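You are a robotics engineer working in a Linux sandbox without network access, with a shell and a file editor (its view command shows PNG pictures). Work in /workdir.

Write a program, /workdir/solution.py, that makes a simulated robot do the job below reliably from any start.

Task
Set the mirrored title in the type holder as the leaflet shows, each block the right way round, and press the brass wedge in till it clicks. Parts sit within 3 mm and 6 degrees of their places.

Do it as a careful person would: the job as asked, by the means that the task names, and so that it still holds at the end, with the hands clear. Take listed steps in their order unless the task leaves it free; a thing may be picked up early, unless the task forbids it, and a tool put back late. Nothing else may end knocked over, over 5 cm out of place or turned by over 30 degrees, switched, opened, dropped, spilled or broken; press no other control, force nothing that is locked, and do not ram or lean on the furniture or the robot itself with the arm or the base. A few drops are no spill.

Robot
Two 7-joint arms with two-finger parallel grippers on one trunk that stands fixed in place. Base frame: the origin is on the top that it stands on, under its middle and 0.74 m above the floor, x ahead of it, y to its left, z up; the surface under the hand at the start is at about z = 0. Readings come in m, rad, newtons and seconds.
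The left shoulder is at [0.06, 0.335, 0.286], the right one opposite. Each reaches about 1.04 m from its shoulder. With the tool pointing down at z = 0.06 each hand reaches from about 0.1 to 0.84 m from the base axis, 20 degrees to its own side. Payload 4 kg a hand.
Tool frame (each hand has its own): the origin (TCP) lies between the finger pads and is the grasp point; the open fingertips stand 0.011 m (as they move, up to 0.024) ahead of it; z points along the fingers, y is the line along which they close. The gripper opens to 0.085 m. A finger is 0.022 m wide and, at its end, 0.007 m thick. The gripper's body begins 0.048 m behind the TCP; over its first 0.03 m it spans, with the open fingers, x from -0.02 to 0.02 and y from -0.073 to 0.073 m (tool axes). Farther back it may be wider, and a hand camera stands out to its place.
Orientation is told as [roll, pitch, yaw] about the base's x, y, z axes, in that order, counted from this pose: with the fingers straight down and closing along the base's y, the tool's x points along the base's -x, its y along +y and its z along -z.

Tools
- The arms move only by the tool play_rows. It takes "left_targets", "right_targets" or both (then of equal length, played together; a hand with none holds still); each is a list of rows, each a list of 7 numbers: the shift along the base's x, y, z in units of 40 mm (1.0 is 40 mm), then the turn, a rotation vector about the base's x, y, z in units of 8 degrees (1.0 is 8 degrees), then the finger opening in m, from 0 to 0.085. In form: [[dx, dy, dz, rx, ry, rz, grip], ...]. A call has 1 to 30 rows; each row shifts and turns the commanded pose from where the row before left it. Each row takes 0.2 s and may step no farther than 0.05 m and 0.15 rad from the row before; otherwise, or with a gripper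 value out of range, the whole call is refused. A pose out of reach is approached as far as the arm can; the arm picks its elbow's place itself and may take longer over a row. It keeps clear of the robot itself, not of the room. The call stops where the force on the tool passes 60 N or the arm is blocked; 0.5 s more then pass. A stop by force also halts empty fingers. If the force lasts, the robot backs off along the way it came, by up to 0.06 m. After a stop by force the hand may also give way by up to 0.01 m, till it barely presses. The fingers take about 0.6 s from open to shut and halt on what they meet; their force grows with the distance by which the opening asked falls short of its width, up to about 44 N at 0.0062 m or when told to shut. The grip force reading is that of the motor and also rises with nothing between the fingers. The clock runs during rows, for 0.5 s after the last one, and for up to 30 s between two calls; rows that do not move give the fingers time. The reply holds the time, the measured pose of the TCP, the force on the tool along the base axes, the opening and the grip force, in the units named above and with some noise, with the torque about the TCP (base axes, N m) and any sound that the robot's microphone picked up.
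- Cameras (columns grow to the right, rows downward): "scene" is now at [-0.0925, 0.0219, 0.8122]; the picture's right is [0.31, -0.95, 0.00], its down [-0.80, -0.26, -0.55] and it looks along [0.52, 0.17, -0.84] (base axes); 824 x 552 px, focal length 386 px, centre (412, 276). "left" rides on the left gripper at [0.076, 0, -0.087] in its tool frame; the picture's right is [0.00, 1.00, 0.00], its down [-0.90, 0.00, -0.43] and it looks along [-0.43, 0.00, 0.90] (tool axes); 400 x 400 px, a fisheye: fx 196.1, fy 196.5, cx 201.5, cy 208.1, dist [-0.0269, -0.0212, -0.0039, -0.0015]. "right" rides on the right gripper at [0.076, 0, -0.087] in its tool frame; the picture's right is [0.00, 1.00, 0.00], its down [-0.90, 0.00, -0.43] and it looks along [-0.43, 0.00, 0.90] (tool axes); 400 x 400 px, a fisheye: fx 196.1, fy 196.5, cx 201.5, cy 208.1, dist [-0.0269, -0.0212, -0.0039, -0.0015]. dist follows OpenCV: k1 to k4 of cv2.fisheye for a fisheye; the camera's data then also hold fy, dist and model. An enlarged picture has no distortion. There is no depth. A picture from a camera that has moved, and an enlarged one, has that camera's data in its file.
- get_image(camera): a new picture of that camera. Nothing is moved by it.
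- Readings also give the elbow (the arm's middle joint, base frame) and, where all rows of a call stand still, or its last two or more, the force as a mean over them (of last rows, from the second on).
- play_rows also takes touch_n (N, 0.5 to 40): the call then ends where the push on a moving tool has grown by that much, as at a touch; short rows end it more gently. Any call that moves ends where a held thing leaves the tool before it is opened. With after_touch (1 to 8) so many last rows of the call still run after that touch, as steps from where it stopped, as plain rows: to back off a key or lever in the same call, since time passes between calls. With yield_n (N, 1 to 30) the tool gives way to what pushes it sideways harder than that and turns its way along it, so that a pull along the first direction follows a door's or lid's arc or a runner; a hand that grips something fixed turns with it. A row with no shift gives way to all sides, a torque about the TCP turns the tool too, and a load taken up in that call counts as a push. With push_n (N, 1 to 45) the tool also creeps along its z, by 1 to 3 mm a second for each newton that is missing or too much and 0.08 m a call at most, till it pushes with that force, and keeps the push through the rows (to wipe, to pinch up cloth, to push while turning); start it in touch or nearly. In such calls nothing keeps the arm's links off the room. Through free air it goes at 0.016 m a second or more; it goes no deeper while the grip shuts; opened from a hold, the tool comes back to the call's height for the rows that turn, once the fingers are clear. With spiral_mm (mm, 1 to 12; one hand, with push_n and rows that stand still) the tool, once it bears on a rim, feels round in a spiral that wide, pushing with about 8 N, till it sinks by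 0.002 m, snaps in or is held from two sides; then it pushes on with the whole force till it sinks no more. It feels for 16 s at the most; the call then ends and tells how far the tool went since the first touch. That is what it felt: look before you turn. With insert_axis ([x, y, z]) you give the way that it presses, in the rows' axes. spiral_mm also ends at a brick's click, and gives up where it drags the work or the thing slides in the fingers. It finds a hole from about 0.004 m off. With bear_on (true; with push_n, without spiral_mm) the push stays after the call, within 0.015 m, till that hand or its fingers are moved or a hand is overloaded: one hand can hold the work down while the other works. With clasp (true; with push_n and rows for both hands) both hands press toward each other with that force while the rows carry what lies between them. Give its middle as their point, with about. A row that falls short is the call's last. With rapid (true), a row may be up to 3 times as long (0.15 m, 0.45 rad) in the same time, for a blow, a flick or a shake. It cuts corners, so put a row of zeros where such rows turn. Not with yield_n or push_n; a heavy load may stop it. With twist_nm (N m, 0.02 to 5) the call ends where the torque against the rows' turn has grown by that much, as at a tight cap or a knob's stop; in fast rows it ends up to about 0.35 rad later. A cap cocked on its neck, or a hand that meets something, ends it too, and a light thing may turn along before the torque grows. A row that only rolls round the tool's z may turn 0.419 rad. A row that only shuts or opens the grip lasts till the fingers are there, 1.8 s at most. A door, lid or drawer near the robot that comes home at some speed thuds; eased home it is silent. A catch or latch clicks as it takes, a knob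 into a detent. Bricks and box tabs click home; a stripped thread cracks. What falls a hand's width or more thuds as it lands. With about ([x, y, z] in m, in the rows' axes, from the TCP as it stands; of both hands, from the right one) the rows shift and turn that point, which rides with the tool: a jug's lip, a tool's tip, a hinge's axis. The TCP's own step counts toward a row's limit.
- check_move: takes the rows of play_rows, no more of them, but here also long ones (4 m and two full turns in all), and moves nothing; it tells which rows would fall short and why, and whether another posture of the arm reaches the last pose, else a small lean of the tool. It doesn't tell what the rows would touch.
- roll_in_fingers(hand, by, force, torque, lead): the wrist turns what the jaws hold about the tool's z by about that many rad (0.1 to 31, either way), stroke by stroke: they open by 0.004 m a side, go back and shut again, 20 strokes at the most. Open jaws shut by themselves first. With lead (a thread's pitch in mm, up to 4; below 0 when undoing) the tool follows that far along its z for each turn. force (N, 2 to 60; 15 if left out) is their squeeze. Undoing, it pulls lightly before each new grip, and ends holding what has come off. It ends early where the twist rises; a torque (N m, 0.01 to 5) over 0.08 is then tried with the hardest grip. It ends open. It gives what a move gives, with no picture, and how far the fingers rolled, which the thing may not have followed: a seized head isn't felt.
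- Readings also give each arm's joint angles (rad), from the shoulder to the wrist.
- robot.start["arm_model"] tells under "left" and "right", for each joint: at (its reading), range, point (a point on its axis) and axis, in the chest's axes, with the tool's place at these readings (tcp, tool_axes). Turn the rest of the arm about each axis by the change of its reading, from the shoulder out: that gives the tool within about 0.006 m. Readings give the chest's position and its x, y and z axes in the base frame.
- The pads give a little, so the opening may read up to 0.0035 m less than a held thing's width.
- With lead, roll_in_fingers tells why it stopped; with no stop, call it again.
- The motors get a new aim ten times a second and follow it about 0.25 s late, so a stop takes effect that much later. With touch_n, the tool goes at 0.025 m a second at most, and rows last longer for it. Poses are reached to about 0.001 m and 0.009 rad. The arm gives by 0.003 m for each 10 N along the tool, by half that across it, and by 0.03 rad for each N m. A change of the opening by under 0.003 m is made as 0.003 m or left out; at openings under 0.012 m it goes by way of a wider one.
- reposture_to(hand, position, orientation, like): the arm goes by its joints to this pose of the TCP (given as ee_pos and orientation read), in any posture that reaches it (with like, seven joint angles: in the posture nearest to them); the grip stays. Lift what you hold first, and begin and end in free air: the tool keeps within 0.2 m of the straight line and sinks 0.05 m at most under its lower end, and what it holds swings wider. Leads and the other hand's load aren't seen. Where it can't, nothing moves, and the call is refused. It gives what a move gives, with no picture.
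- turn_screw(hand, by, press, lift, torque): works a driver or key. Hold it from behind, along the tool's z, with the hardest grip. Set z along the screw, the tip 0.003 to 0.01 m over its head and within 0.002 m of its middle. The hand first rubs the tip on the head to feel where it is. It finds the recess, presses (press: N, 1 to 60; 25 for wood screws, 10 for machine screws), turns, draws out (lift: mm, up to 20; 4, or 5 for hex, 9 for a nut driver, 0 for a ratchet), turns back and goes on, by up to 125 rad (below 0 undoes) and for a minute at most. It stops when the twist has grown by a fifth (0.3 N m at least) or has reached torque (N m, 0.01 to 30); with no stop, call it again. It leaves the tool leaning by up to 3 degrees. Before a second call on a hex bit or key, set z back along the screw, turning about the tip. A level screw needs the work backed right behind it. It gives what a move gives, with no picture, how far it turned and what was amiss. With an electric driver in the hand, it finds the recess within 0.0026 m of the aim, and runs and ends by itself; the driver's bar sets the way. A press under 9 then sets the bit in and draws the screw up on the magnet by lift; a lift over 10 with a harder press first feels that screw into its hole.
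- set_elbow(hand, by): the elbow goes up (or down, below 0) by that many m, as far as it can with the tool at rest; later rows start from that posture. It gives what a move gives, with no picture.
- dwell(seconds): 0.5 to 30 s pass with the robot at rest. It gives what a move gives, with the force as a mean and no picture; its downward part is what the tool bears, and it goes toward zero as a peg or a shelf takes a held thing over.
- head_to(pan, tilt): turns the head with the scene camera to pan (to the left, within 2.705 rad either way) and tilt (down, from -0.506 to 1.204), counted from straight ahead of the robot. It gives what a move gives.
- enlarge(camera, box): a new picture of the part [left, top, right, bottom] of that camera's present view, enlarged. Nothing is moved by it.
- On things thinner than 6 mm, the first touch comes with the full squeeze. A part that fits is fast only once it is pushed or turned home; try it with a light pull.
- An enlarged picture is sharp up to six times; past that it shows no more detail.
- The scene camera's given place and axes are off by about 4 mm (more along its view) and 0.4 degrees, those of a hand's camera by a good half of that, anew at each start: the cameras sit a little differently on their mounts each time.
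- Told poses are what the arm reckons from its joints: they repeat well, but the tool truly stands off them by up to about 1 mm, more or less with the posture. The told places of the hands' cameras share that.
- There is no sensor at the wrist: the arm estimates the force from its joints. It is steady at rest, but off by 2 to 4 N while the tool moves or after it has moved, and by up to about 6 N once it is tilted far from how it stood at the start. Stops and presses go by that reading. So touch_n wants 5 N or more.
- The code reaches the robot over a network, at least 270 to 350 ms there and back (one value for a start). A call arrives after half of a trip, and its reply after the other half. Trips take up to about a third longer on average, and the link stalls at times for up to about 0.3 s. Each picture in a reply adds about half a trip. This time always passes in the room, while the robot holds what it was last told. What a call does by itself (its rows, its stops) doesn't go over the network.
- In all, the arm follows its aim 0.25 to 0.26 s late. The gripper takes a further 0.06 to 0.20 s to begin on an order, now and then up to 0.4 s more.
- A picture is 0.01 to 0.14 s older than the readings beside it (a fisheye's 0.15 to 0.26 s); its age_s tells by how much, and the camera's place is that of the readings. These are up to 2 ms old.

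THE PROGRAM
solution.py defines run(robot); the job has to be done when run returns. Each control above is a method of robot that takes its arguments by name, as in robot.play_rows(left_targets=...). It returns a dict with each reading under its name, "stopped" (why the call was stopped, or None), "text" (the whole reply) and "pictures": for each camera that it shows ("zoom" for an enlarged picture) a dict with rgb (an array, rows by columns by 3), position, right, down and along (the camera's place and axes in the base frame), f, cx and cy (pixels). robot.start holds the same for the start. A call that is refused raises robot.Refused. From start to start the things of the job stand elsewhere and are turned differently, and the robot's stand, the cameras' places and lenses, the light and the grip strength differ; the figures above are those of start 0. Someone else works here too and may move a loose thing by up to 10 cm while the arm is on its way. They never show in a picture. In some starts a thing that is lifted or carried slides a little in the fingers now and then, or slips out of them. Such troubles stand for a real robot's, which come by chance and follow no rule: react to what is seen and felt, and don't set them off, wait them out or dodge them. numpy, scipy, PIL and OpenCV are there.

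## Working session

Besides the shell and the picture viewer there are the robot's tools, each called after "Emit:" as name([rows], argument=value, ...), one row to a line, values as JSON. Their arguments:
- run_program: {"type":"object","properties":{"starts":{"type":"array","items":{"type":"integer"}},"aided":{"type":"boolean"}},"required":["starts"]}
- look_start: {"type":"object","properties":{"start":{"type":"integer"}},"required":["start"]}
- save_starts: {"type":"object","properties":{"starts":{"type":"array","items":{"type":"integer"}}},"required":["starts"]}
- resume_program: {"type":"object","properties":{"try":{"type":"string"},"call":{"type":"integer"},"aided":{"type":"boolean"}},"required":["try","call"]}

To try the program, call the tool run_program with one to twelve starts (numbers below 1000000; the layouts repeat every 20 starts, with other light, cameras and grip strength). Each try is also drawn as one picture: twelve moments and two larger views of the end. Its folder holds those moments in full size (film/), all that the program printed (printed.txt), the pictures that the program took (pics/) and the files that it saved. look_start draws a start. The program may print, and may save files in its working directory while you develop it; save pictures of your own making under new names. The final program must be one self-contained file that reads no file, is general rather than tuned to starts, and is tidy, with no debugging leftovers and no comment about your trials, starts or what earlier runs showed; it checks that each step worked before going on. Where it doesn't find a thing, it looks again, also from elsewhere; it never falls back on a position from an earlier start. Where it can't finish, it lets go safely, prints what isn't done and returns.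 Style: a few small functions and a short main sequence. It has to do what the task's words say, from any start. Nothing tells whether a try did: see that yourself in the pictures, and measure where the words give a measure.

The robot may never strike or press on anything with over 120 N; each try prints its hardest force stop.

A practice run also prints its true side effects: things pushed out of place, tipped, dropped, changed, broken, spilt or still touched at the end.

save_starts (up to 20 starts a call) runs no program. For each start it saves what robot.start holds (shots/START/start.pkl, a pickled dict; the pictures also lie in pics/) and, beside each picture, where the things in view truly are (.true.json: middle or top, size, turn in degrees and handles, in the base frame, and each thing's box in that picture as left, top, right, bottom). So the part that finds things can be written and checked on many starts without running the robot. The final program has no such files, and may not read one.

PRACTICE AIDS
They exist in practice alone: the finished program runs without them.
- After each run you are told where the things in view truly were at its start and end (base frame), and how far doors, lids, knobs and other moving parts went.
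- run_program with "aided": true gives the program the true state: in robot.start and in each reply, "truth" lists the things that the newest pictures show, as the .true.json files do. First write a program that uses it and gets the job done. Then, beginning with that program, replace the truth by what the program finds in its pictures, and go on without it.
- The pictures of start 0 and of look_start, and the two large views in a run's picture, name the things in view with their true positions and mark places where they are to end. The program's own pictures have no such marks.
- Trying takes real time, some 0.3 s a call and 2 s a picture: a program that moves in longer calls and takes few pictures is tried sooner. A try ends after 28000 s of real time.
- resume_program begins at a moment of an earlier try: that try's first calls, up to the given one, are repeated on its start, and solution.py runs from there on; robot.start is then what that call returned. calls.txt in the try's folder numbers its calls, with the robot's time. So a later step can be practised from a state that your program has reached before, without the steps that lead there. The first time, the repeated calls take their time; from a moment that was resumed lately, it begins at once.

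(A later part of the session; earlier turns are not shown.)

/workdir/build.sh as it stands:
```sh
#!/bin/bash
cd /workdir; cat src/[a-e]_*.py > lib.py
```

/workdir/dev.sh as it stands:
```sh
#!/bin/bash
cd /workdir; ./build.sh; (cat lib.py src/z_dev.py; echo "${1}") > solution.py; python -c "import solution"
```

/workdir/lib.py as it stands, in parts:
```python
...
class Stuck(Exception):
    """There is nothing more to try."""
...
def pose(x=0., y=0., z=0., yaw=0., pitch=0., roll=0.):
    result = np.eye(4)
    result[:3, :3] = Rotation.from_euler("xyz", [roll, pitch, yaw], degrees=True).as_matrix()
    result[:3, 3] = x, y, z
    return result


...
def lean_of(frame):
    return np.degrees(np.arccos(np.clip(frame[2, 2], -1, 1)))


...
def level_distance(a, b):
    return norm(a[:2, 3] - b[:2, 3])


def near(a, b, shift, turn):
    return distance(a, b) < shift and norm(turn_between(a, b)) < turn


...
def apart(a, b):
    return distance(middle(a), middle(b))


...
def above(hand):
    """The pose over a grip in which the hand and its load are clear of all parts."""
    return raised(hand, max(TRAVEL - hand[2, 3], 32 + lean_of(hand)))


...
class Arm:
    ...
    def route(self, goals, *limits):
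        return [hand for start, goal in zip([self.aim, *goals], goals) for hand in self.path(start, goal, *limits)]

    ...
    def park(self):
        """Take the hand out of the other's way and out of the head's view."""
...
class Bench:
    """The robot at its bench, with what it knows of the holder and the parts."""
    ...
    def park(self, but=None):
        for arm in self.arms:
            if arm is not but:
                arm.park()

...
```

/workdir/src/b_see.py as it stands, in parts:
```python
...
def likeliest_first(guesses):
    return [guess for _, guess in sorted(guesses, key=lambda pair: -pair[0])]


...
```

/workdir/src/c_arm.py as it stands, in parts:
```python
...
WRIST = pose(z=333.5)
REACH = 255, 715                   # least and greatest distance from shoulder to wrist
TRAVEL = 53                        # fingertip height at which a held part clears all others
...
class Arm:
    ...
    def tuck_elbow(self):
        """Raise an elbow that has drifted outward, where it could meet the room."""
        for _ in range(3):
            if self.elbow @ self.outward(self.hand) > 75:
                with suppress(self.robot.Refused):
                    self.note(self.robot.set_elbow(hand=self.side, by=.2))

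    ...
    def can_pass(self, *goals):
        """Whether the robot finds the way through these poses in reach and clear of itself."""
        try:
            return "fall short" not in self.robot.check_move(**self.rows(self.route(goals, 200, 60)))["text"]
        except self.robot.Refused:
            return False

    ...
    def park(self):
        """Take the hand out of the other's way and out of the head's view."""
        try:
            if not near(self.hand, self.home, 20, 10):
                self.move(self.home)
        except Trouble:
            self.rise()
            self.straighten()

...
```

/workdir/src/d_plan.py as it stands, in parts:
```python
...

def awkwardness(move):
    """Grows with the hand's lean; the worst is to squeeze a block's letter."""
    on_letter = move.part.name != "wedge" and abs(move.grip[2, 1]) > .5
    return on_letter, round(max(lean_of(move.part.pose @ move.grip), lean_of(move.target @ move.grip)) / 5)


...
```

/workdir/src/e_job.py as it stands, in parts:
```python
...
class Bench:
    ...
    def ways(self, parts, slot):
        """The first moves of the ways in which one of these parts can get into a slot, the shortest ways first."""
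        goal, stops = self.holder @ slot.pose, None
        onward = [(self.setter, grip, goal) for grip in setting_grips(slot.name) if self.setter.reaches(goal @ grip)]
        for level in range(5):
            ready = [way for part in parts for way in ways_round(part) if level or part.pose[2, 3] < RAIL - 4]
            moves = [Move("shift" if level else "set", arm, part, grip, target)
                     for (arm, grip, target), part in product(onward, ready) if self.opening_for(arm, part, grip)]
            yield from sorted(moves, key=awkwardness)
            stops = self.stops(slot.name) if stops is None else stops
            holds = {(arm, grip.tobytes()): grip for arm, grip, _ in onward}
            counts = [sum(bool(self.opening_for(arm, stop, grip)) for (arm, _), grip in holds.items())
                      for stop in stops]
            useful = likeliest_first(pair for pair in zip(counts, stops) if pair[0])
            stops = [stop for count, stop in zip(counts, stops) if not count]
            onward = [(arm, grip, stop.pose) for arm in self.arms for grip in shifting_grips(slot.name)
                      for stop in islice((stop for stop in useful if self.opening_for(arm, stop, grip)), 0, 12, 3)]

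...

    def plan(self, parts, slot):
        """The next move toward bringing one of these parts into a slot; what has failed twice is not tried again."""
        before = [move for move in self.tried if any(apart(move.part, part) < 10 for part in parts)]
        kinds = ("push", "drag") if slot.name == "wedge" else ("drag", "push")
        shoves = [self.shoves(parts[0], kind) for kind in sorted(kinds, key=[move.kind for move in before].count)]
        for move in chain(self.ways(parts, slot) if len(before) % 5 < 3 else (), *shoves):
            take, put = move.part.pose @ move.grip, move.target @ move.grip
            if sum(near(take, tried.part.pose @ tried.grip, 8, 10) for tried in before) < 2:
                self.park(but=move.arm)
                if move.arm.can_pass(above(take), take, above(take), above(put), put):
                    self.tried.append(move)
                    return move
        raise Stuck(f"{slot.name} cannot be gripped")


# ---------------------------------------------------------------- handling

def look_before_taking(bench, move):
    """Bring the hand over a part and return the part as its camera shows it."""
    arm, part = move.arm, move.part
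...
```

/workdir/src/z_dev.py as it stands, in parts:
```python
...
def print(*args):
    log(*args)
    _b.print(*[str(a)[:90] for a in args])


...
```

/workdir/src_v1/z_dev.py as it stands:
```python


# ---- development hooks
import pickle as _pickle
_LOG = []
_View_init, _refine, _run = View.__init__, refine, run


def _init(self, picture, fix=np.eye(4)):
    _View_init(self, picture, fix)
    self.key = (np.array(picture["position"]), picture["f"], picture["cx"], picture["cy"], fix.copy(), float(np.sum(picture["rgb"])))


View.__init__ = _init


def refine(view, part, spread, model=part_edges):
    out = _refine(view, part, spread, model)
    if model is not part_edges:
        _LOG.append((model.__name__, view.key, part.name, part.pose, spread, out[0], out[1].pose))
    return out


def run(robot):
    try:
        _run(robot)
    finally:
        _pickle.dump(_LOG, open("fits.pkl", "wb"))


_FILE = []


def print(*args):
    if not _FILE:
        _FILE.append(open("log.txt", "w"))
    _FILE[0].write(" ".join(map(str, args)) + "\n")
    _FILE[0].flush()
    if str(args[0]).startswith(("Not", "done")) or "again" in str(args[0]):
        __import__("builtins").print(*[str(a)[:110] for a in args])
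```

View /workdir/runs/032_start72/film.png

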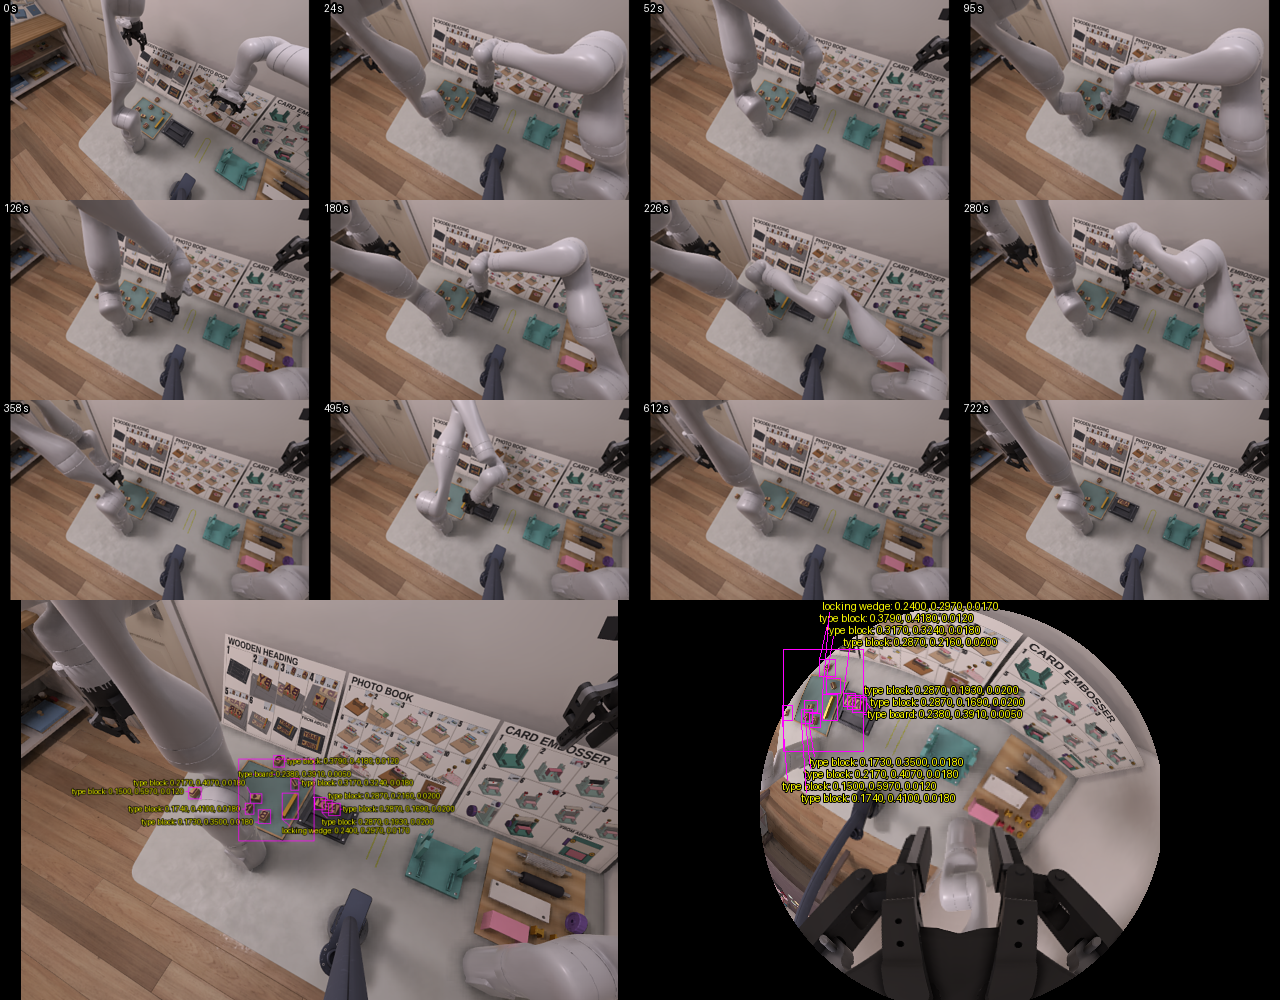

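```bash
cd /workdir; ./dev.sh; grep "PLAN\|again\|calib" runs/023_start32/log.txt | head -32 | cut -c1-170 | sed 's/\.[0-9]\b//g'
```

```text
    32 calibrate [260, 175, 0, -90, 0, -0] [1, 0, 4, 0, 0, 0]
    55 calibrate [259, 175, -0, -89, 0, -0] [1, 0, -0, -0, -0, 0]
    55 calibrate [260, 175, 0, -90, 0, -0] [1, 0, 1, 0, 0, -0]
    64 PLAN Y right shift 30 [242, 355, 1, 93, 0, 0] -> [150, 215, 3, 134, -0, -0] leans 15 15 cpu 1
   147 PLAN Y right set 30 [149, 216, 0, 134, 0, -0] -> [287, 216, 8, -90, 0, -0] leans 0 0 cpu 0
   184 PLAN B right shift 22 [177, 354, 1, -91, 0, -0] -> [370, 224, 3, -90, 0, -0] leans 0 0 cpu 1
   229 PLAN B right set 30 [371, 225, 0, -89, 0, 0] -> [287, 193, 8, -90, 0, -0] leans 0 0 cpu 0
   273 PLAN A left shift 30 [239, 471, 2, -91, 0, -0] -> [370, 224, 3, -90, 0, -0] leans 15 15 cpu 1
   326 PLAN A right set 30 [371, 224, 0, -89, 0, -0] -> [287, 170, 8, -90, 0, -0] leans 0 0 cpu 0
   369 PLAN B left shift 30 [305, 414, 1, -93, -0, -0] -> [370, 224, 3, -90, 0, -0] leans 0 0 cpu 1
   427 PLAN B right set 30 [371, 224, 0, -90, 0, -0] -> [287, 146, 8, -90, 0, -0] leans 0 0 cpu 0
   477 PLAN heart right shift 17 [219, 408, 4, 14, -0, 0] -> [150, 215, 3, 44, -0, 0] leans 15 15 cpu 1
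   549 PLAN heart right set 30 [149, 215, 0, 44, -0, -0] -> [233, 219, 8, -90, 0, -0] leans 0 0 cpu 0
   623 PLAN L left shift 30 [149, 596, 0, -90, 0, 0] -> [370, 224, 3, -90, 0, -0] leans 0 0 cpu 1
   674 PLAN L right set 30 [371, 225, 0, -90, 0, 0] -> [233, 201, 8, -90, 0, -0] leans 0 0 cpu 0
   717 PLAN R right shift 30 [174, 410, 5, 91, -0, -0] -> [370, 224, 3, -45, 0, 0] leans 15 15 cpu 1
   764 PLAN R right set 30 [370, 224, 0, -44, 0, -0] -> [233, 182, 8, -90, 0, -0] leans 1 0 cpu 0
   800 PLAN I right set 30 [320, 325, 2, -35, 0, 0] -> [232, 165, 8, -90, 0, -0] leans 0 0 cpu 0
   833 PLAN G left shift 30 [382, 419, -3, 85, 0, -0] -> [370, 224, 3, -90, 0, -0] leans 0 0 cpu 1
   885 PLAN G right set 30 [371, 224, 0, -90, 0, 0] -> [232, 147, 8, -90, 0, -0] leans 0 0 cpu 0
   939 PLAN wedge right set 11 [242, 298, 2, 0, -0, 0] -> [260, 129, 7, -0, 0, 0] leans 0 0 cpu 0
   968 CHAOS drop of wedge; trying again
  1009 PLAN wedge right set 11 [243, 179, 31, -179, 0, 1] -> [260, 129, 7, -0, 0, 0] leans 1 0 cpu 0
  1028 wedge is no longer where it was; trying again
  1095 PLAN wedge right drag 11 [269, 185, 2, 0, 0, -0] -> [344, 185, 2, 0, 0, -0] leans 0 0 cpu 4
  1116 the right hand does not get there; trying again
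  1164 PLAN wedge right set 11 [257, 167, 31, -175, -0, 0] -> [260, 129, 7, -0, 0, 0] leans 0 0 cpu 0
  1180 wedge is no longer where it was; trying again
  1225 PLAN wedge right drag 11 [243, 166, 31, -175, 0, 0] -> [143, 166, 31, -175, 0, 0] leans 0 0 cpu 0
  1282 PLAN wedge right set 11 [264, 168, 30, 4, -0, -0] -> [260, 129, 7, -0, 0, 0] leans 1 0 cpu 0
```

Emit:
run_program(starts=[32], aided=true)

```text
start 32: the program ran to its end; ended at 1371 s after 617 calls; force stops 0; side effects: none; picture: runs/033_start32/film.png
truly, at the start (base frame, m): type block middle [0.239, 0.353, 0.018], turned 94.0 degrees; type block middle [0.302, 0.412, 0.018], turned -93.0 degrees; type block middle [0.237, 0.469, 0.018], turned -91.0 degrees; type block middle [0.175, 0.352, 0.018], turned -91.0 degrees; type block middle [0.217, 0.407, 0.018], turned 15.0 degrees; type block middle [0.15, 0.597, 0.012], turned -90.0 degrees; type block middle [0.174, 0.41, 0.018], turned 92.0 degrees; type block middle [0.317, 0.324, 0.018], turned 145.0 degrees; type block middle [0.379, 0.418, 0.012], turned 86.0 degrees; locking wedge middle [0.24, 0.297, 0.017], turned -89.0 degrees; leaflet middle [0.534, 0.49, 0.133], turned -90.0 degrees; leaflet middle [0.534, 0.06, 0.133], turned -90.0 degrees; type board middle [0.238, 0.391, 0.005], turned -89.0 degrees; tie ribbon middle [0.264, 0.005, 0.001]
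truly, at the end (base frame, m): type block middle [0.287, 0.217, 0.02], turned -90.0 degrees; type block middle [0.288, 0.194, 0.02], turned -90.0 degrees; type block middle [0.287, 0.171, 0.02], turned -90.0 degrees; type block middle [0.288, 0.147, 0.02], turned -90.0 degrees; type block middle [0.232, 0.22, 0.02], turned -90.0 degrees; type block middle [0.233, 0.202, 0.02], turned -90.0 degrees; type block middle [0.232, 0.183, 0.02], turned -90.0 degrees; type block middle [0.233, 0.166, 0.02], turned 90.0 degrees; type block middle [0.232, 0.148, 0.02], turned -90.0 degrees; locking wedge middle [0.26, 0.128, 0.019], turned -90.0 degrees; type board middle [0.238, 0.391, 0.005], turned -89.0 degrees
the right hand does not get there; trying again
done
```

```bash
cd /workdir; grep "PLAN\|again\|short\|elbow" runs/033_start32/log.txt | head -40 | cut -c1-330 | sed 's/\.[0-9]\b//g'; python - <<'E'
for r in '032_start72','032_start52':
    L=[l.split() for l in open(f'runs/{r}/calls.txt')]
    out=[];prev=None
    for l in L:
        if float(l[1])<270: continue
        n=l[3][:5]
        if n==prev: out[-1][2]+=1
        else: out.append([l[1],n,1])
        prev=n
    print(r,' '.join(f'{float(t):.0f}:{n}{"x%d"%k if k>1 else ""}' for t,n,k in out))
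E
```

```text
    70 PLAN Y right shift 30 [242, 355, 1, 93, 0, 0] -> [160, 215, 3, 134, -0, -0] leans 15 15 cpu 0
   157 PLAN Y right set 30 [159, 215, 0, 135, 0, 0] -> [287, 216, 8, -90, 0, -0] leans 0 0 cpu 0
   199 PLAN B right shift 22 [177, 354, 1, -91, 0, -0] -> [160, 215, 3, -90, 0, -0] leans 0 0 cpu 1
   220    short right [172, 323, 53, 179, -0, 0] [160, 215, 53, 179, -0, -0] rad) right joints allow a turn about the tool's z of: [0, 0] chest position: [-0.0001, 0.0001, 0.2858] chest axes: [[1, 0, 0], [0, 1, 0], [0, 0, 1]] head pan, tilt: [0.45, 1.049]
   221    short right [172, 323, 53, 179, -0, -0] [160, 215, 53, 179, -0, -0] rad) right joints allow a turn about the tool's z of: [0, 0] chest position: [-0.0001, 0.0001, 0.2858] chest axes: [[1, 0, 0], [0, 1, 0], [0, 0, 1]] head pan, tilt: [0.45, 1.049]
   222    short right [172, 324, 53, 179, -0, -0] [160, 215, 53, 179, -0, -0] rad) right joints allow a turn about the tool's z of: [0, 0] chest position: [-0.0001, 0.0001, 0.2858] chest axes: [[1, 0, 0], [0, 1, 0], [0, 0, 1]] head pan, tilt: [0.45, 1.049]
   222 the right hand does not get there; trying again
   242 PLAN B left shift 30 [305, 414, 1, -93, -0, -0] -> [360, 224, 3, -90, 0, -0] leans 0 0 cpu 1
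   298 PLAN B right set 30 [360, 223, 0, -89, 0, -0] -> [287, 193, 8, -90, 0, -0] leans 0 0 cpu 0
   346 PLAN A left shift 30 [239, 471, 2, -91, 0, -0] -> [360, 224, 3, -90, 0, -0] leans 15 15 cpu 1
   405 PLAN A right set 30 [361, 224, 0, -90, 0, 0] -> [287, 170, 8, -90, 0, -0] leans 1 0 cpu 0
   453 PLAN B left shift 22 [177, 354, 0, -91, -0, -0] -> [240, 355, 3, -45, 0, 0] leans 30 30 cpu 1
   554 PLAN B right shift 30 [242, 356, 6, -45, 0, -0] -> [180, 345, 3, -45, 0, 0] leans 15 15 cpu 1
   632 PLAN B right set 30 [180, 344, 6, -45, 0, 0] -> [287, 146, 8, -90, 0, -0] leans 0 0 cpu 0
   669 PLAN heart right shift 17 [215, 406, 5, 14, -0, 0] -> [250, 355, 3, -90, 0, -0] leans 15 15 cpu 1
   733 PLAN heart right shift 30 [251, 354, 7, -89, -0, -0] -> [160, 215, 3, -0, 0, 0] leans 15 15 cpu 1
   817    elbow out left 182 [135, 610, 280, -105, 0, 0]
   817 PLAN heart right set 30 [159, 216, 0, 0, -0, -0] -> [233, 219, 8, -90, 0, -0] leans 1 0 cpu 0
   899 PLAN L left shift 30 [150, 597, 0, -89, 0, -0] -> [230, 355, 3, 179, -0, -0] leans 15 15 cpu 1
   951 PLAN L right set 30 [232, 355, 7, -179, 0, 0] -> [232, 201, 8, -90, 0, -0] leans 1 0 cpu 0
  1004 PLAN R left shift 30 [175, 410, 5, 91, 0, -0] -> [230, 355, 3, -45, 0, 0] leans 30 30 cpu 2
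  1035    elbow out left 151 [230, 355, 35, 134, -30, 0]
  1038    elbow out left 165 [230, 355, 17, 134, -30, 0]
  1040    elbow out left 165 [230, 355, 17, 134, -30, 0]
  1073 PLAN R right set 30 [232, 355, 6, -45, 0, -0] -> [232, 182, 8, -90, 0, -0] leans 0 0 cpu 0
  1111 PLAN I right set 30 [320, 325, 2, -35, 0, 0] -> [232, 165, 8, -90, 0, -0] leans 0 0 cpu 0
  1144 PLAN G left shift 30 [380, 418, -0, 85, 0, 0] -> [360, 224, 3, -90, 0, -0] leans 0 0 cpu 1
  1165    elbow out left 200 [371, 255, 52, 119, 0, -0]
  1179    elbow out left 152 [360, 225, 53, 89, -0, 0]
  1180    elbow out left 151 [360, 225, 108, 89, -0, 0]
  1208 PLAN G right set 30 [360, 225, 0, -90, 0, 0] -> [232, 147, 8, -90, 0, -0] leans 0 0 cpu 0
  1272 PLAN wedge right set 11 [240, 297, 5, 0, 0, -0] -> [260, 129, 7, -0, 0, 0] leans 0 0 cpu 0
  1337    short right [260, 129, 49, -0, 0, 0] [260, 129, 60, -0, -0, 0] ] right joints allow a turn about the tool's z of: [5.76, -1.92] chest position: [-0.0001, 0.0001, 0.2858] chest axes: [[1, 0, 0], [0, 1, 0], [0, 0, 1]] head pan, tilt: [0.45, 1.049]
032_start72 273:play_x2 275:check 280:play_x2 282:enlar 286:play_ 287:enlar 292:play_ 292:enlar 305:check 307:set_e 311:play_ 311:enlar 313:play_x5 321:enlar 323:play_x5 333:enlar 338:play_x2 340:enlarx7 348:check 353:play_ 355:set_e 358:play_ 358:enlar 360:play_x4 368:set_e 372:play_x8 390:check 395:play_x2 397:enlar 401:play_ 402:enlar 406:play_ 407:enlar 422:check 426:play_ 427:enlar 429:play_x5 437:enlar 439:play_x5 448:enlar 449:check 454:play_x2 455:enlar 457:checkx36 475:play_x2 477:enlar 480:play_x3 486:set_e 488:play_x2 494:set_ex3 497:play_ 499:set_ex3 503:play_x2 506:set_ex3 513:play_x4 522:set_e 524:play_x3 531:check 531:enlarx6 538:check 539:enlar 540:checkx36 558:play_x2 560:enlar 563:play_x3 570:set_e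 571:play_x2 577:set_ex3 581:play_ 582:set_ex3 585:play_x2 589:set_ex3 595:play_x4 605:set_e 607:play_x3 614:check 614:enlarx6 621:check 622:enlar 623:checkx41 643:play_x2 645:enlar 648:set_ex2 651:play_x3 657:set_e 659:play_ 661:set_ex2 667:play_ 668:set_ex3 671:play_ 672:set_ex3 676:play_x2 679:set_ex3 686:play_x4 695:set_e 697:play_ 699:set_e 704:play_x2 706:check 706:enlarx7 714:checkx10 718:enlar 718:checkx10
032_start52 276:play_x2 278:enlar 283:play_ 283:enlar 288:play_ 288:enlar 304:check 307:set_ex3 317:play_ 318:enlar 320:play_x5 329:enlar 331:play_x5 340:enlar 342:set_e 347:play_x2 349:enlar 350:check 355:play_ 357:set_ex2 361:play_ 362:enlar 364:play_x4 371:set_e 376:play_x8 394:check 399:play_x2 401:enlar 405:play_ 406:enlar 410:play_ 411:enlar 426:check 428:set_e 432:play_ 432:enlar 434:play_x5 443:enlar 444:play_x5 454:enlar 459:play_x2 461:enlarx6 469:check 469:enlar 471:checkx36 490:play_x2 492:enlar 494:play_x3 500:set_ex2 504:play_x2 510:set_ex3 513:play_ 514:set_ex3 518:play_x2 521:set_ex3 528:play_x4 537:set_e 539:play_ 541:set_e 546:play_x2 548:check 548:enlarx6 556:check 556:enlar 558:checkx36 577:play_x2 579:enlar 581:play_x3 588:set_e 589:play_ 591:set_e 595:play_ 597:set_ex3 600:play_ 601:set_ex3 605:play_x2 608:set_ex3 615:play_x4 625:set_e 626:play_x3 634:check 634:enlarx6 641:check 641:enlar 643:checkx41 663:play_x2 666:enlar 668:play_x3 675:set_e 677:play_ 679:set_e 683:play_ 685:set_ex3 688:play_ 689:set_ex3 693:play_x2 696:set_ex3 703:play_x4 712:set_e 714:play_ 716:set_e 721:play_x2 723:check 724:enlarx7 731:checkx10 735:enlar 736:checkx10
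```

Emit:
run_program(starts=[72], aided=true)

```text
start 72: the program ran to its end; ended at 713 s after 456 calls; force stops 0; side effects: none; picture: runs/034_start72/film.png
truly, at the start (base frame, m): type block middle [0.239, 0.353, 0.018], turned 94.0 degrees; type block middle [0.302, 0.412, 0.018], turned -93.0 degrees; type block middle [0.237, 0.469, 0.018], turned -91.0 degrees; type block middle [0.175, 0.352, 0.018], turned -91.0 degrees; type block middle [0.217, 0.407, 0.018], turned 15.0 degrees; type block middle [0.15, 0.597, 0.012], turned -90.0 degrees; type block middle [0.174, 0.41, 0.018], turned 92.0 degrees; type block middle [0.317, 0.324, 0.018], turned 145.0 degrees; type block middle [0.379, 0.418, 0.012], turned 86.0 degrees; locking wedge middle [0.24, 0.297, 0.017], turned -89.0 degrees; leaflet middle [0.534, 0.06, 0.133], turned -90.0 degrees; tie ribbon middle [0.264, 0.005, 0.001]; leaflet middle [0.534, 0.49, 0.133], turned -90.0 degrees; type board middle [0.238, 0.391, 0.005], turned -89.0 degrees
truly, at the end (base frame, m): type block middle [0.288, 0.217, 0.02], turned -90.0 degrees; type block middle [0.287, 0.194, 0.02], turned -90.0 degrees; type block middle [0.288, 0.17, 0.02], turned -90.0 degrees; type block middle [0.173, 0.35, 0.017], turned -89.0 degrees; type block middle [0.217, 0.408, 0.017], turned 15.0 degrees; type block middle [0.15, 0.597, 0.012], turned -90.0 degrees; type block middle [0.174, 0.41, 0.017], turned 92.0 degrees; type block middle [0.317, 0.324, 0.017], turned 145.0 degrees; type block middle [0.379, 0.418, 0.012], turned 86.0 degrees; locking wedge middle [0.24, 0.297, 0.016], turned -89.0 degrees; type board middle [0.238, 0.391, 0.005], turned -89.0 degrees
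the right hand does not get there; trying again
the left hand does not get there; trying again
the left hand does not get there; trying again
the left hand does not get there; trying again
Not finished: B cannot be gripped
```

```bash
cd /workdir; grep "PLAN\|again\|short" runs/034_start72/log.txt | sed 's/\.[0-9]\b//g; s/\(short [a-z]* \[[^]]*\] \[[^]]*\]\).*\(allow.*\]\) chest p.*/\1 \2/' | cut -c1-150 | uniq -f1 | tail -22; grep "elbow" runs/034_start72/log.txt | sed -n '1,8p'; grep -n "checkx\|check_move" runs/034_start72/calls.txt | awk '$2>430 && $2<480' | head -3
```

```text
   151 PLAN Y right set 30 [159, 214, 0, 135, 0, 0] -> [287, 216, 8, -90, 0, -0] leans 1 0 cpu 0
   189 PLAN B right shift 22 [177, 354, 0, -91, 0, 0] -> [159, 215, 3, -90, 0, -0] leans 0 0 cpu 1
   209    short right [171, 319, 52, 178, -0, 0] [159, 215, 53, 180, -0, -0] allow a turn about the tool's z of: [0.175, 0]
   212 the right hand does not get there; trying again
   231 PLAN B left shift 30 [304, 414, 1, -92, 0, -0] -> [359, 224, 3, -90, 0, -0] leans 0 0 cpu 1
   286 PLAN B right set 30 [358, 223, 0, -89, 0, 0] -> [287, 193, 8, -90, 0, -0] leans 1 0 cpu 0
   333 PLAN A left shift 30 [238, 470, 2, -91, 0, -0] -> [359, 224, 3, -90, 0, -0] leans 15 15 cpu 1
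   400 PLAN A right set 30 [359, 225, 0, -90, 0, 0] -> [287, 170, 8, -90, 0, -0] leans 1 0 cpu 0
   447 PLAN B left shift 22 [176, 354, 0, -91, 0, 0] -> [159, 215, 3, 180, -0, -0] leans 30 30 cpu 1
   486    short left [181, 252, 77, 114, -22, -1] [159, 215, 77, 90, -30, 0] allow a turn about the tool's z of: [4.014, -2.094]
   490    short left [181, 252, 78, 114, -22, -1] [159, 215, 77, 90, -30, 0] allow a turn about the tool's z of: [4.014, -2.094]
   495    short left [181, 251, 77, 114, -22, -1] [159, 215, 77, 90, -30, 0] allow a turn about the tool's z of: [4.014, -2.094]
   495 the left hand does not get there; trying again
   523 PLAN B left shift 22 [176, 354, -0, -90, 0, 0] -> [159, 215, 3, 180, -0, -0] leans 30 30 cpu 1
   567    short left [179, 252, 77, 114, -23, -1] [159, 215, 77, 90, -30, 0] allow a turn about the tool's z of: [4.014, -2.094]
   572    short left [179, 252, 78, 114, -23, -1] [159, 215, 77, 90, -30, 0] allow a turn about the tool's z of: [4.014, -2.094]
   576    short left [180, 252, 78, 114, -23, -1] [159, 215, 77, 90, -30, 0] allow a turn about the tool's z of: [4.014, -2.094]
   576 the left hand does not get there; trying again
   607 PLAN B left shift 22 [175, 353, 1, -90, 0, 0] -> [109, 225, 3, 180, -0, -0] leans 45 45 cpu 1
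   658    short left [157, 260, 90, 126, -32, -1] [109, 222, 92, 90, -45, 0] allow a turn about the tool's z of: [4.189, -1.92]
   663    short left [157, 260, 90, 126, -32, -1] [109, 222, 92, 90, -45, 0] allow a turn about the tool's z of: [4.189, -2.094]
   668 the left hand does not get there; trying again
   347    elbow out left 212 [227.9, 500.9, 105.6, 122.4, 9.8, 6.7]
   467    elbow out left 154 [183.5, 362.5, 84.8, -177.3, -28.4, -2.3]
   469    elbow out left 164 [177.3, 355.1, 75.0, 178.7, -30.0, -0.2]
   472    elbow out left 167 [177.9, 351.5, 35.1, 179.2, -30.2, -0.1]
   474    elbow out left 165 [173.8, 351.2, 18.0, 179.2, -30.2, 0.0]
   476    elbow out left 165 [174.0, 351.3, 18.0, 179.2, -30.1, -0.1]
   486    elbow out left 270 [181.0, 252.1, 77.9, 114.3, -22.8, -1.6]
   487    elbow out left 266 [180.9, 252.2, 77.9, 114.4, -22.9, -1.6]
199:199 441.3 s check_move
203:203 449.1 s check_move
204:204 449.5 s check_move
```

```bash
cd /workdir; sed -n '196,206p' runs/034_start72/calls.txt | tr '\n' ';'; (cat lib.py; cat <<'E'

def run(robot):
    for side in "left", "right":
        if side not in robot.start["pictures"]:
            robot.start["pictures"][side] = robot.get_image(camera=side)["pictures"][side]
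    b = Bench(robot)
    R, L = b.arms
    b.park()
    cases = [(L, pose(174, 351.3, 16, 179.2, -30), pose(159, 215, 15, 90, -30)),
             (L, pose(174, 351.3, 16, 179.2, -30), pose(240, 355, 15, -135, -30)),
             (R, pose(175, 352, 14, 179), pose(159, 215, 12, 180)),
             (R, pose(177, 354, 14, 179), pose(159, 215, 12, 180)),
             (R, pose(175, 352, 14, 179), pose(360, 224, 12, 180))]
    for arm, take, put in cases:
        goals = above(take), take, above(take), above(put), put
        for k in 1.5, 2, 3, 4.5, 7:
            rows = arm.rows(arm.route(goals, 30 * k, 7.5 * k))
            n = len(list(rows.values())[0])
            if n <= 30:
                t = robot.check_move(**rows)["text"]
                print(arm.side, k, n, "fall short" in t, t[:230].replace("\n", " ") if "fall short" in t else "")
E
) > solution.py
```

```text
196 438.7 s play_rows;197 440.4 s play_rows;198 440.7 s enlarge;199 441.3 s check_move;200 446.2 s play_rows;201 447.2 s play_rows;202 447.6 s enlarge;203 449.1 s check_move;204 449.5 s check_move;205 449.9 s check_move;206 450.2 s check_move;
```

Emit:
resume_program(try="034_start72", call=198, aided=true)

```text
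start 72: the program ran to its end; ended at 457 s after 28 calls; force stops 0; side effects: none; picture: runs/035_start72/film.png
truly, at the start (base frame, m): type block middle [0.239, 0.353, 0.018], turned 94.0 degrees; type block middle [0.302, 0.412, 0.018], turned -93.0 degrees; type block middle [0.237, 0.469, 0.018], turned -91.0 degrees; type block middle [0.175, 0.352, 0.018], turned -91.0 degrees; type block middle [0.217, 0.407, 0.018], turned 15.0 degrees; type block middle [0.15, 0.597, 0.012], turned -90.0 degrees; type block middle [0.174, 0.41, 0.018], turned 92.0 degrees; type block middle [0.317, 0.324, 0.018], turned 145.0 degrees; type block middle [0.379, 0.418, 0.012], turned 86.0 degrees; locking wedge middle [0.24, 0.297, 0.017], turned -89.0 degrees; leaflet middle [0.534, 0.06, 0.133], turned -90.0 degrees; tie ribbon middle [0.264, 0.005, 0.001]; leaflet middle [0.534, 0.49, 0.133], turned -90.0 degrees; type board middle [0.238, 0.391, 0.005], turned -89.0 degrees
truly, at the end (base frame, m): type block middle [0.288, 0.217, 0.02], turned -90.0 degrees; type block middle [0.287, 0.194, 0.02], turned -90.0 degrees; type block middle [0.288, 0.17, 0.02], turned -90.0 degrees; type block middle [0.175, 0.352, 0.018], turned -91.0 degrees; type block middle [0.217, 0.407, 0.018], turned 15.0 degrees; type block middle [0.15, 0.597, 0.012], turned -90.0 degrees; type block middle [0.174, 0.41, 0.018], turned 92.0 degrees; type block middle [0.317, 0.324, 0.018], turned 145.0 degrees; type block middle [0.379, 0.418, 0.012], turned 86.0 degrees; locking wedge middle [0.24, 0.297, 0.017], turned -89.0 degrees; type board middle [0.238, 0.391, 0.005], turned -89.0 degrees
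reaches the last pose)
right 3 13 True right hand would fall short: row 8, 9, 10, 11, 12, 13 (row 8: the arm would meet the other arm; short by 0.055 m and 0.035 rad; another posture of the arm reaches the last pose)
right 4.5 11 True right hand would fall short: row 6, 7, 8, 9, 10, 11 (row 6: the arm would meet the other arm; short by 0.056 m and 0.035 rad; another posture of the arm reaches the last pose)
right 7 8 True right hand would fall short: row 4, 5, 6, 7, 8 (row 4: the arm would meet the other arm; short by 0.058 m and 0.052 rad; another posture of the arm reaches the last pose)
right 1.5 23 True right hand would fall short: row 16, 17, 18, 19, 20, 21, 22, 23 (row 16: the arm would meet the other arm; short by 0.049 m and 0.035 rad; another posture of the arm reaches the last pose)
right 2 18 True right hand would fall short: row 12, 13, 14, 15, 16, 17, 18 (row 12: the arm would meet the other arm; short by 0.051 m and 0.035 rad; another posture of the arm reaches the last pose)
right 3 13 True right hand would fall short: row 8, 9, 10, 11, 12, 13 (row 8: the arm would meet the other arm; short by 0.052 m and 0.035 rad; another posture of the arm reaches the last pose)
right 4.5 11 True right hand would fall short: row 6, 7, 8, 9, 10, 11 (row 6: the arm would meet the other arm; short by 0.053 m and 0.035 rad; another posture of the arm reaches the last pose)
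right 7 8 True right hand would fall short: row 4, 5, 6, 7, 8 (row 4: the arm would meet the other arm; short by 0.056 m and 0.052 rad; another posture of the arm reaches the last pose)
right 1.5 24 True right hand would fall short: row 16, 17, 18 (row 16: the arm would meet the other arm; short by 0.052 m and 0.035 rad; another posture of the arm reaches the last pose)
right 2 19 True right hand would fall short: row 12, 13, 14, 15 (row 12: the arm would meet the other arm; short by 0.054 m and 0.035 rad; another posture of the arm reaches the last pose)
right 3 14 True right hand would fall short: row 8, 9, 10 (row 8: the arm would meet the other arm; short by 0.055 m and 0.035 rad; another posture of the arm reaches the last pose)
right 4.5 11 True right hand would fall short: row 6, 7, 8 (row 6: the arm would meet the other arm; short by 0.056 m and 0.035 rad; another posture of the arm reaches the last pose)
right 7 9 True right hand would fall short: row 4, 5, 6 (row 4: the arm would meet the other arm; short by 0.058 m and 0.052 rad; another posture of the arm reaches the last pose)
```

```bash
cd /workdir; head -11 runs/035_start72/printed.txt | cut -c1-200; grep -n "right_joint\|left_joint" -r runs/035_start72/printed.txt | head -2
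```

```text
left 2 28 False 
left 3 19 False 
left 4.5 13 False 
left 7 11 False 
left 1.5 28 False 
left 2 22 False 
left 3 15 False 
left 4.5 11 False 
left 7 9 False 
right 1.5 23 True right hand would fall short: row 16, 17, 18, 19, 20, 21, 22, 23 (row 16: the arm would meet the other arm; short by 0.052 m and 0.035 rad; another posture of the arm reaches the last
right 2 18 True right hand would fall short: row 12, 13, 14, 15, 16, 17, 18 (row 12: the arm would meet the other arm; short by 0.054 m and 0.035 rad; another posture of the arm reaches the last pose)
```

```bash
cd /workdir; python - <<'E'
def sub(path, old, new):
    path='src/'+path
    s=open(path).read(); assert s.count(old)==1,(path,old,s.count(old)); open(path,'w').write(s.replace(old,new))
sub('d_plan.py','''def awkwardness(move):
    """Grows with the hand's lean; the worst is to squeeze a block's letter."""
    on_letter = move.part.name != "wedge" and abs(move.grip[2, 1]) > .5
    return on_letter, round(max(lean_of(move.part.pose @ move.grip), lean_of(move.target @ move.grip)) / 5)
''','''def crowding(place):
    """From 0 upward, how close a place is to the feet of the arms and of the head."""
    return max(0, *(220 - level_distance(place, pose(*foot)) for foot in FEET)) / 20


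def awkwardness(move):
    """Grows with the hand's lean and with a tight spot to set down on; the worst is to squeeze a block's letter."""
    on_letter = move.part.name != "wedge" and abs(move.grip[2, 1]) > .5
    lean = max(lean_of(move.part.pose @ move.grip), lean_of(move.target @ move.grip))
    return on_letter, round(lean / 5 + crowding(move.target))


def repeats(move, earlier):
    """How many earlier moves had this one's grip, and how many its arm and its free spot."""
    return (sum(near(move.part.pose @ move.grip, other.part.pose @ other.grip, 8, 10) for other in earlier),
            sum(move.kind == other.kind == "shift" and move.arm is other.arm
                and level_distance(move.target, other.target) < 30 for other in earlier))
''')
sub('c_arm.py','''REACH = 255, 715 ''','''FEET = (60, 330), (60, -330), (0, 0)
REACH = 255, 715 ''')
sub('c_arm.py','''                self.move(self.home)
''','''                self.move(self.home)
                self.tuck_elbow()
''')
sub('e_job.py','''            useful = likeliest_first(pair for pair in zip(counts, stops) if pair[0])''',
'''            useful = likeliest_first((count / (1 + crowding(stop.pose)), stop)
                                     for count, stop in zip(counts, stops) if count)''')
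s=open('src/e_job.py').read()
i=s.index('    def plan(self'); j=s.index('# ---------------------------------------------------------------- handling')
s=s[:i]+'''    def plan(self, parts, slot):
        """The next move toward bringing one of these parts into a slot; what has failed comes last."""
        failed = [move for move in self.tried if any(apart(move.part, part) < 10 for part in parts)]
        kinds = ("push", "drag") if slot.name == "wedge" else ("drag", "push")
        for patience in 1, 2:
            ways = self.ways(parts, slot)
            shoves = [self.shoves(parts[0], kind) for kind in sorted(kinds, key=[move.kind for move in failed].count)]
            for move in chain(ways, *shoves) if len(failed) % 5 < 3 else chain(*shoves, ways):
                take, put = move.part.pose @ move.grip, move.target @ move.grip
                same_grip, same_spot = repeats(move, failed)
                if same_grip < 2 * patience and same_spot < patience:
                    self.park(but=move.arm)
                    if move.arm.can_pass(above(take), take, above(take), above(put), put):
                        self.tried.append(move)
                        return move
        raise Stuck(f"{slot.name} cannot be gripped")


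'''+s[j:]
open('src/e_job.py','w').write(s)
E
./dev.sh
```

```text
(no output)
```

Emit:
run_program(starts=[72,52,92,112], aided=true)

```text
start 72: the program ran to its end; ended at 1220 s after 515 calls; force stops 0; side effects: none; picture: runs/036_start72/film.png
truly, at the start (base frame, m): type block middle [0.239, 0.353, 0.018], turned 94.0 degrees; type block middle [0.302, 0.412, 0.018], turned -93.0 degrees; type block middle [0.237, 0.469, 0.018], turned -91.0 degrees; type block middle [0.175, 0.352, 0.018], turned -91.0 degrees; type block middle [0.217, 0.407, 0.018], turned 15.0 degrees; type block middle [0.15, 0.597, 0.012], turned -90.0 degrees; type block middle [0.174, 0.41, 0.018], turned 92.0 degrees; type block middle [0.317, 0.324, 0.018], turned 145.0 degrees; type block middle [0.379, 0.418, 0.012], turned 86.0 degrees; locking wedge middle [0.24, 0.297, 0.017], turned -89.0 degrees; leaflet middle [0.534, 0.06, 0.133], turned -90.0 degrees; tie ribbon middle [0.264, 0.005, 0.001]; leaflet middle [0.534, 0.49, 0.133], turned -90.0 degrees; type board middle [0.238, 0.391, 0.005], turned -89.0 degrees
truly, at the end (base frame, m): type block middle [0.288, 0.217, 0.02], turned -90.0 degrees; type block middle [0.287, 0.147, 0.02], turned -90.0 degrees; type block middle [0.287, 0.171, 0.02], turned -90.0 degrees; type block middle [0.287, 0.194, 0.02], turned -90.0 degrees; type block middle [0.232, 0.22, 0.02], turned -90.0 degrees; type block middle [0.232, 0.202, 0.02], turned -90.0 degrees; type block middle [0.233, 0.183, 0.02], turned -90.0 degrees; type block middle [0.233, 0.166, 0.02], turned 90.0 degrees; type block middle [0.232, 0.148, 0.02], turned -90.0 degrees; locking wedge middle [0.26, 0.128, 0.019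], turned -90.0 degrees; type board middle [0.238, 0.391, 0.005], turned -89.0 degrees
done

start 52: the program ran to its end; ended at 1073 s after 455 calls; force stops 0; side effects: none; picture: runs/036_start52/film.png
truly, at the start (base frame, m): type block middle [0.239, 0.353, 0.018], turned 94.0 degrees; type block middle [0.302, 0.412, 0.018], turned -93.0 degrees; type block middle [0.237, 0.469, 0.018], turned -91.0 degrees; type block middle [0.175, 0.352, 0.018], turned -91.0 degrees; type block middle [0.217, 0.407, 0.018], turned 15.0 degrees; type block middle [0.15, 0.597, 0.012], turned -90.0 degrees; type block middle [0.174, 0.41, 0.018], turned 92.0 degrees; type block middle [0.317, 0.324, 0.018], turned 145.0 degrees; type block middle [0.379, 0.418, 0.012], turned 86.0 degrees; locking wedge middle [0.24, 0.297, 0.017], turned -89.0 degrees; leaflet middle [0.534, 0.49, 0.133], turned -90.0 degrees; leaflet middle [0.534, 0.06, 0.133], turned -90.0 degrees; tie ribbon middle [0.264, 0.005, 0.001]; type board middle [0.238, 0.391, 0.005], turned -89.0 degrees
truly, at the end (base frame, m): type block middle [0.288, 0.216, 0.02], turned -90.0 degrees; type block middle [0.287, 0.147, 0.02], turned -90.0 degrees; type block middle [0.288, 0.17, 0.02], turned -90.0 degrees; type block middle [0.288, 0.194, 0.02], turned -90.0 degrees; type block middle [0.233, 0.22, 0.02], turned -90.0 degrees; type block middle [0.233, 0.202, 0.02], turned -90.0 degrees; type block middle [0.233, 0.182, 0.02], turned -90.0 degrees; type block middle [0.233, 0.166, 0.02], turned 90.0 degrees; type block middle [0.233, 0.148, 0.02], turned -90.0 degrees; locking wedge middle [0.26, 0.128, 0.019], turned -90.0 degrees; type board middle [0.238, 0.391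, 0.005], turned -89.0 degrees
done

start 92: the program ran to its end; ended at 1048 s after 463 calls; force stops 0; side effects: none; picture: runs/036_start92/film.png
truly, at the start (base frame, m): type block middle [0.239, 0.353, 0.018], turned 94.0 degrees; type block middle [0.302, 0.412, 0.018], turned -93.0 degrees; type block middle [0.237, 0.469, 0.018], turned -91.0 degrees; type block middle [0.175, 0.352, 0.018], turned -91.0 degrees; type block middle [0.217, 0.407, 0.018], turned 15.0 degrees; type block middle [0.15, 0.597, 0.012], turned -90.0 degrees; type block middle [0.174, 0.41, 0.018], turned 92.0 degrees; type block middle [0.317, 0.324, 0.018], turned 145.0 degrees; type block middle [0.379, 0.418, 0.012], turned 86.0 degrees; locking wedge middle [0.24, 0.297, 0.017], turned -89.0 degrees; leaflet middle [0.534, 0.06, 0.133], turned -90.0 degrees; tie ribbon middle [0.264, 0.005, 0.001]; leaflet middle [0.534, 0.49, 0.133], turned -90.0 degrees; type board middle [0.238, 0.391, 0.005], turned -89.0 degrees
truly, at the end (base frame, m): type block middle [0.287, 0.216, 0.02], turned -90.0 degrees; type block middle [0.287, 0.194, 0.02], turned -90.0 degrees; type block middle [0.288, 0.17, 0.02], turned -90.0 degrees; type block middle [0.288, 0.147, 0.02], turned -90.0 degrees; type block middle [0.233, 0.22, 0.02], turned -90.0 degrees; type block middle [0.233, 0.202, 0.02], turned -90.0 degrees; type block middle [0.233, 0.182, 0.02], turned -90.0 degrees; type block middle [0.233, 0.166, 0.02], turned 90.0 degrees; type block middle [0.233, 0.148, 0.02], turned -90.0 degrees; locking wedge middle [0.26, 0.128, 0.019], turned -90.0 degrees; type board middle [0.238, 0.391, 0.005], turned -89.0 degrees
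B is no longer where it was; trying again
done

start 112: the program ran to its end; ended at 1210 s after 517 calls; force stops 0; side effects: none; picture: runs/036_start112/film.png
truly, at the start (base frame, m): type block middle [0.239, 0.353, 0.018], turned 94.0 degrees; type block middle [0.302, 0.412, 0.018], turned -93.0 degrees; type block middle [0.237, 0.469, 0.018], turned -91.0 degrees; type block middle [0.175, 0.352, 0.018], turned -91.0 degrees; type block middle [0.217, 0.407, 0.018], turned 15.0 degrees; type block middle [0.15, 0.597, 0.012], turned -90.0 degrees; type block middle [0.174, 0.41, 0.018], turned 92.0 degrees; type block middle [0.317, 0.324, 0.018], turned 145.0 degrees; type block middle [0.379, 0.418, 0.012], turned 86.0 degrees; locking wedge middle [0.24, 0.297, 0.017], turned -89.0 degrees; leaflet middle [0.534, 0.06, 0.133], turned -90.0 degrees; leaflet middle [0.534, 0.49, 0.133], turned -90.0 degrees; tie ribbon middle [0.264, 0.005, 0.001]; type board middle [0.238, 0.391, 0.005], turned -89.0 degrees
truly, at the end (base frame, m): type block middle [0.287, 0.216, 0.02], turned -90.0 degrees; type block middle [0.288, 0.147, 0.02], turned -90.0 degrees; type block middle [0.288, 0.17, 0.02], turned -90.0 degrees; type block middle [0.287, 0.194, 0.02], turned -90.0 degrees; type block middle [0.232, 0.22, 0.02], turned -90.0 degrees; type block middle [0.232, 0.202, 0.02], turned -90.0 degrees; type block middle [0.232, 0.183, 0.02], turned -90.0 degrees; type block middle [0.232, 0.166, 0.02], turned 90.0 degrees; type block middle [0.232, 0.148, 0.02], turned -90.0 degrees; locking wedge middle [0.26, 0.128, 0.019], turned -90.0 degrees; type board middle [0.238, 0.391, 0.005], turned -89.0 degrees
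done
```

```bash
cd /workdir; grep "PLAN\|again\|short" runs/036_start72/log.txt | sed 's/\.[0-9]\b//g; s/\(short [a-z]* \[[^]]*\] \[[^]]*\]\).*/\1/; s/, -\?0, -\?0\]/]/g' | cut -c1-110; grep -c "short" runs/036*/log.txt; grep -h "elbow" runs/036*/log.txt | sort -k5 -n | tail -2; ./build.sh; awk 'length>120' lib.py; cp lib.py solution.py; cp lib.py keep_v3.py
```

```text
    66 PLAN Y right shift 30 [241, 354, 1, 94] -> [359, 224, 3, -90] leans 15 15 cpu 1
   122 PLAN Y right set 30 [360, 224, 0, -90] -> [287, 216, 8, -90] leans 0 0 cpu 0
   168 PLAN B right shift 22 [177, 354, 0, -91] -> [359, 224, 3, -90] leans 0 0 cpu 1
   214 PLAN B right set 30 [360, 224, -0, -89] -> [287, 193, 8, -90] leans 1 0 cpu 0
   429 PLAN A left shift 30 [237, 468, 6, -91] -> [359, 224, 3, -90] leans 15 15 cpu 1
   489 PLAN A right set 30 [359, 224, -0, -89] -> [287, 170, 8, -90] leans 0 0 cpu 0
   540 PLAN B left shift 30 [303, 410, 4, -92] -> [359, 224, 3, -90] leans 0 0 cpu 1
   600 PLAN B right set 30 [359, 223, -0, -90] -> [287, 146, 8, -90] leans 0 0 cpu 0
   655 PLAN heart right shift 17 [217, 406, 5, 14] -> [359, 224, 3, -90] leans 15 15 cpu 1
   701 PLAN heart right set 30 [360, 224, -0, -90] -> [232, 219, 8, -90] leans 0 0 cpu 0
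   748 PLAN L left shift 30 [150, 596, -0, -89] -> [359, 224, 3, -90] leans 0 0 cpu 1
   804 PLAN L right set 30 [359, 226, -0, -89] -> [232, 201, 8, -90] leans 0 0 cpu 0
   853 PLAN R left shift 30 [173, 409, 5, 92] -> [359, 224, 3, -90] leans 30 30 cpu 2
   930 PLAN R right set 30 [360, 225, 0, -89] -> [232, 182, 8, -90] leans 0 0 cpu 0
   971 PLAN I right set 30 [319, 325, 2, -35] -> [232, 165, 8, -90] leans 0 0 cpu 0
  1005 PLAN G left shift 30 [378, 418, 0, 85] -> [359, 224, 3, -90] leans 0 0 cpu 1
  1061 PLAN G right set 30 [360, 223, 0, -89] -> [232, 147, 8, -90] leans 0 0 cpu 0
  1121 PLAN wedge right set 11 [241, 297, 2, 1] -> [259, 128, 8, -0] leans 0 0 cpu 0
  1186    short right [259, 129, 49, 0] [260, 128, 61, 0]
runs/036_start112/log.txt:1
runs/036_start52/log.txt:1
runs/036_start72/log.txt:1
runs/036_start92/log.txt:1
   890    elbow out left 296 [360.9, 226.8, 21.9, 90.2, -29.7, 0.3]
   716    elbow out left 297 [361.1, 226.7, 11.4, 89.8, -29.8, 0.0]
```

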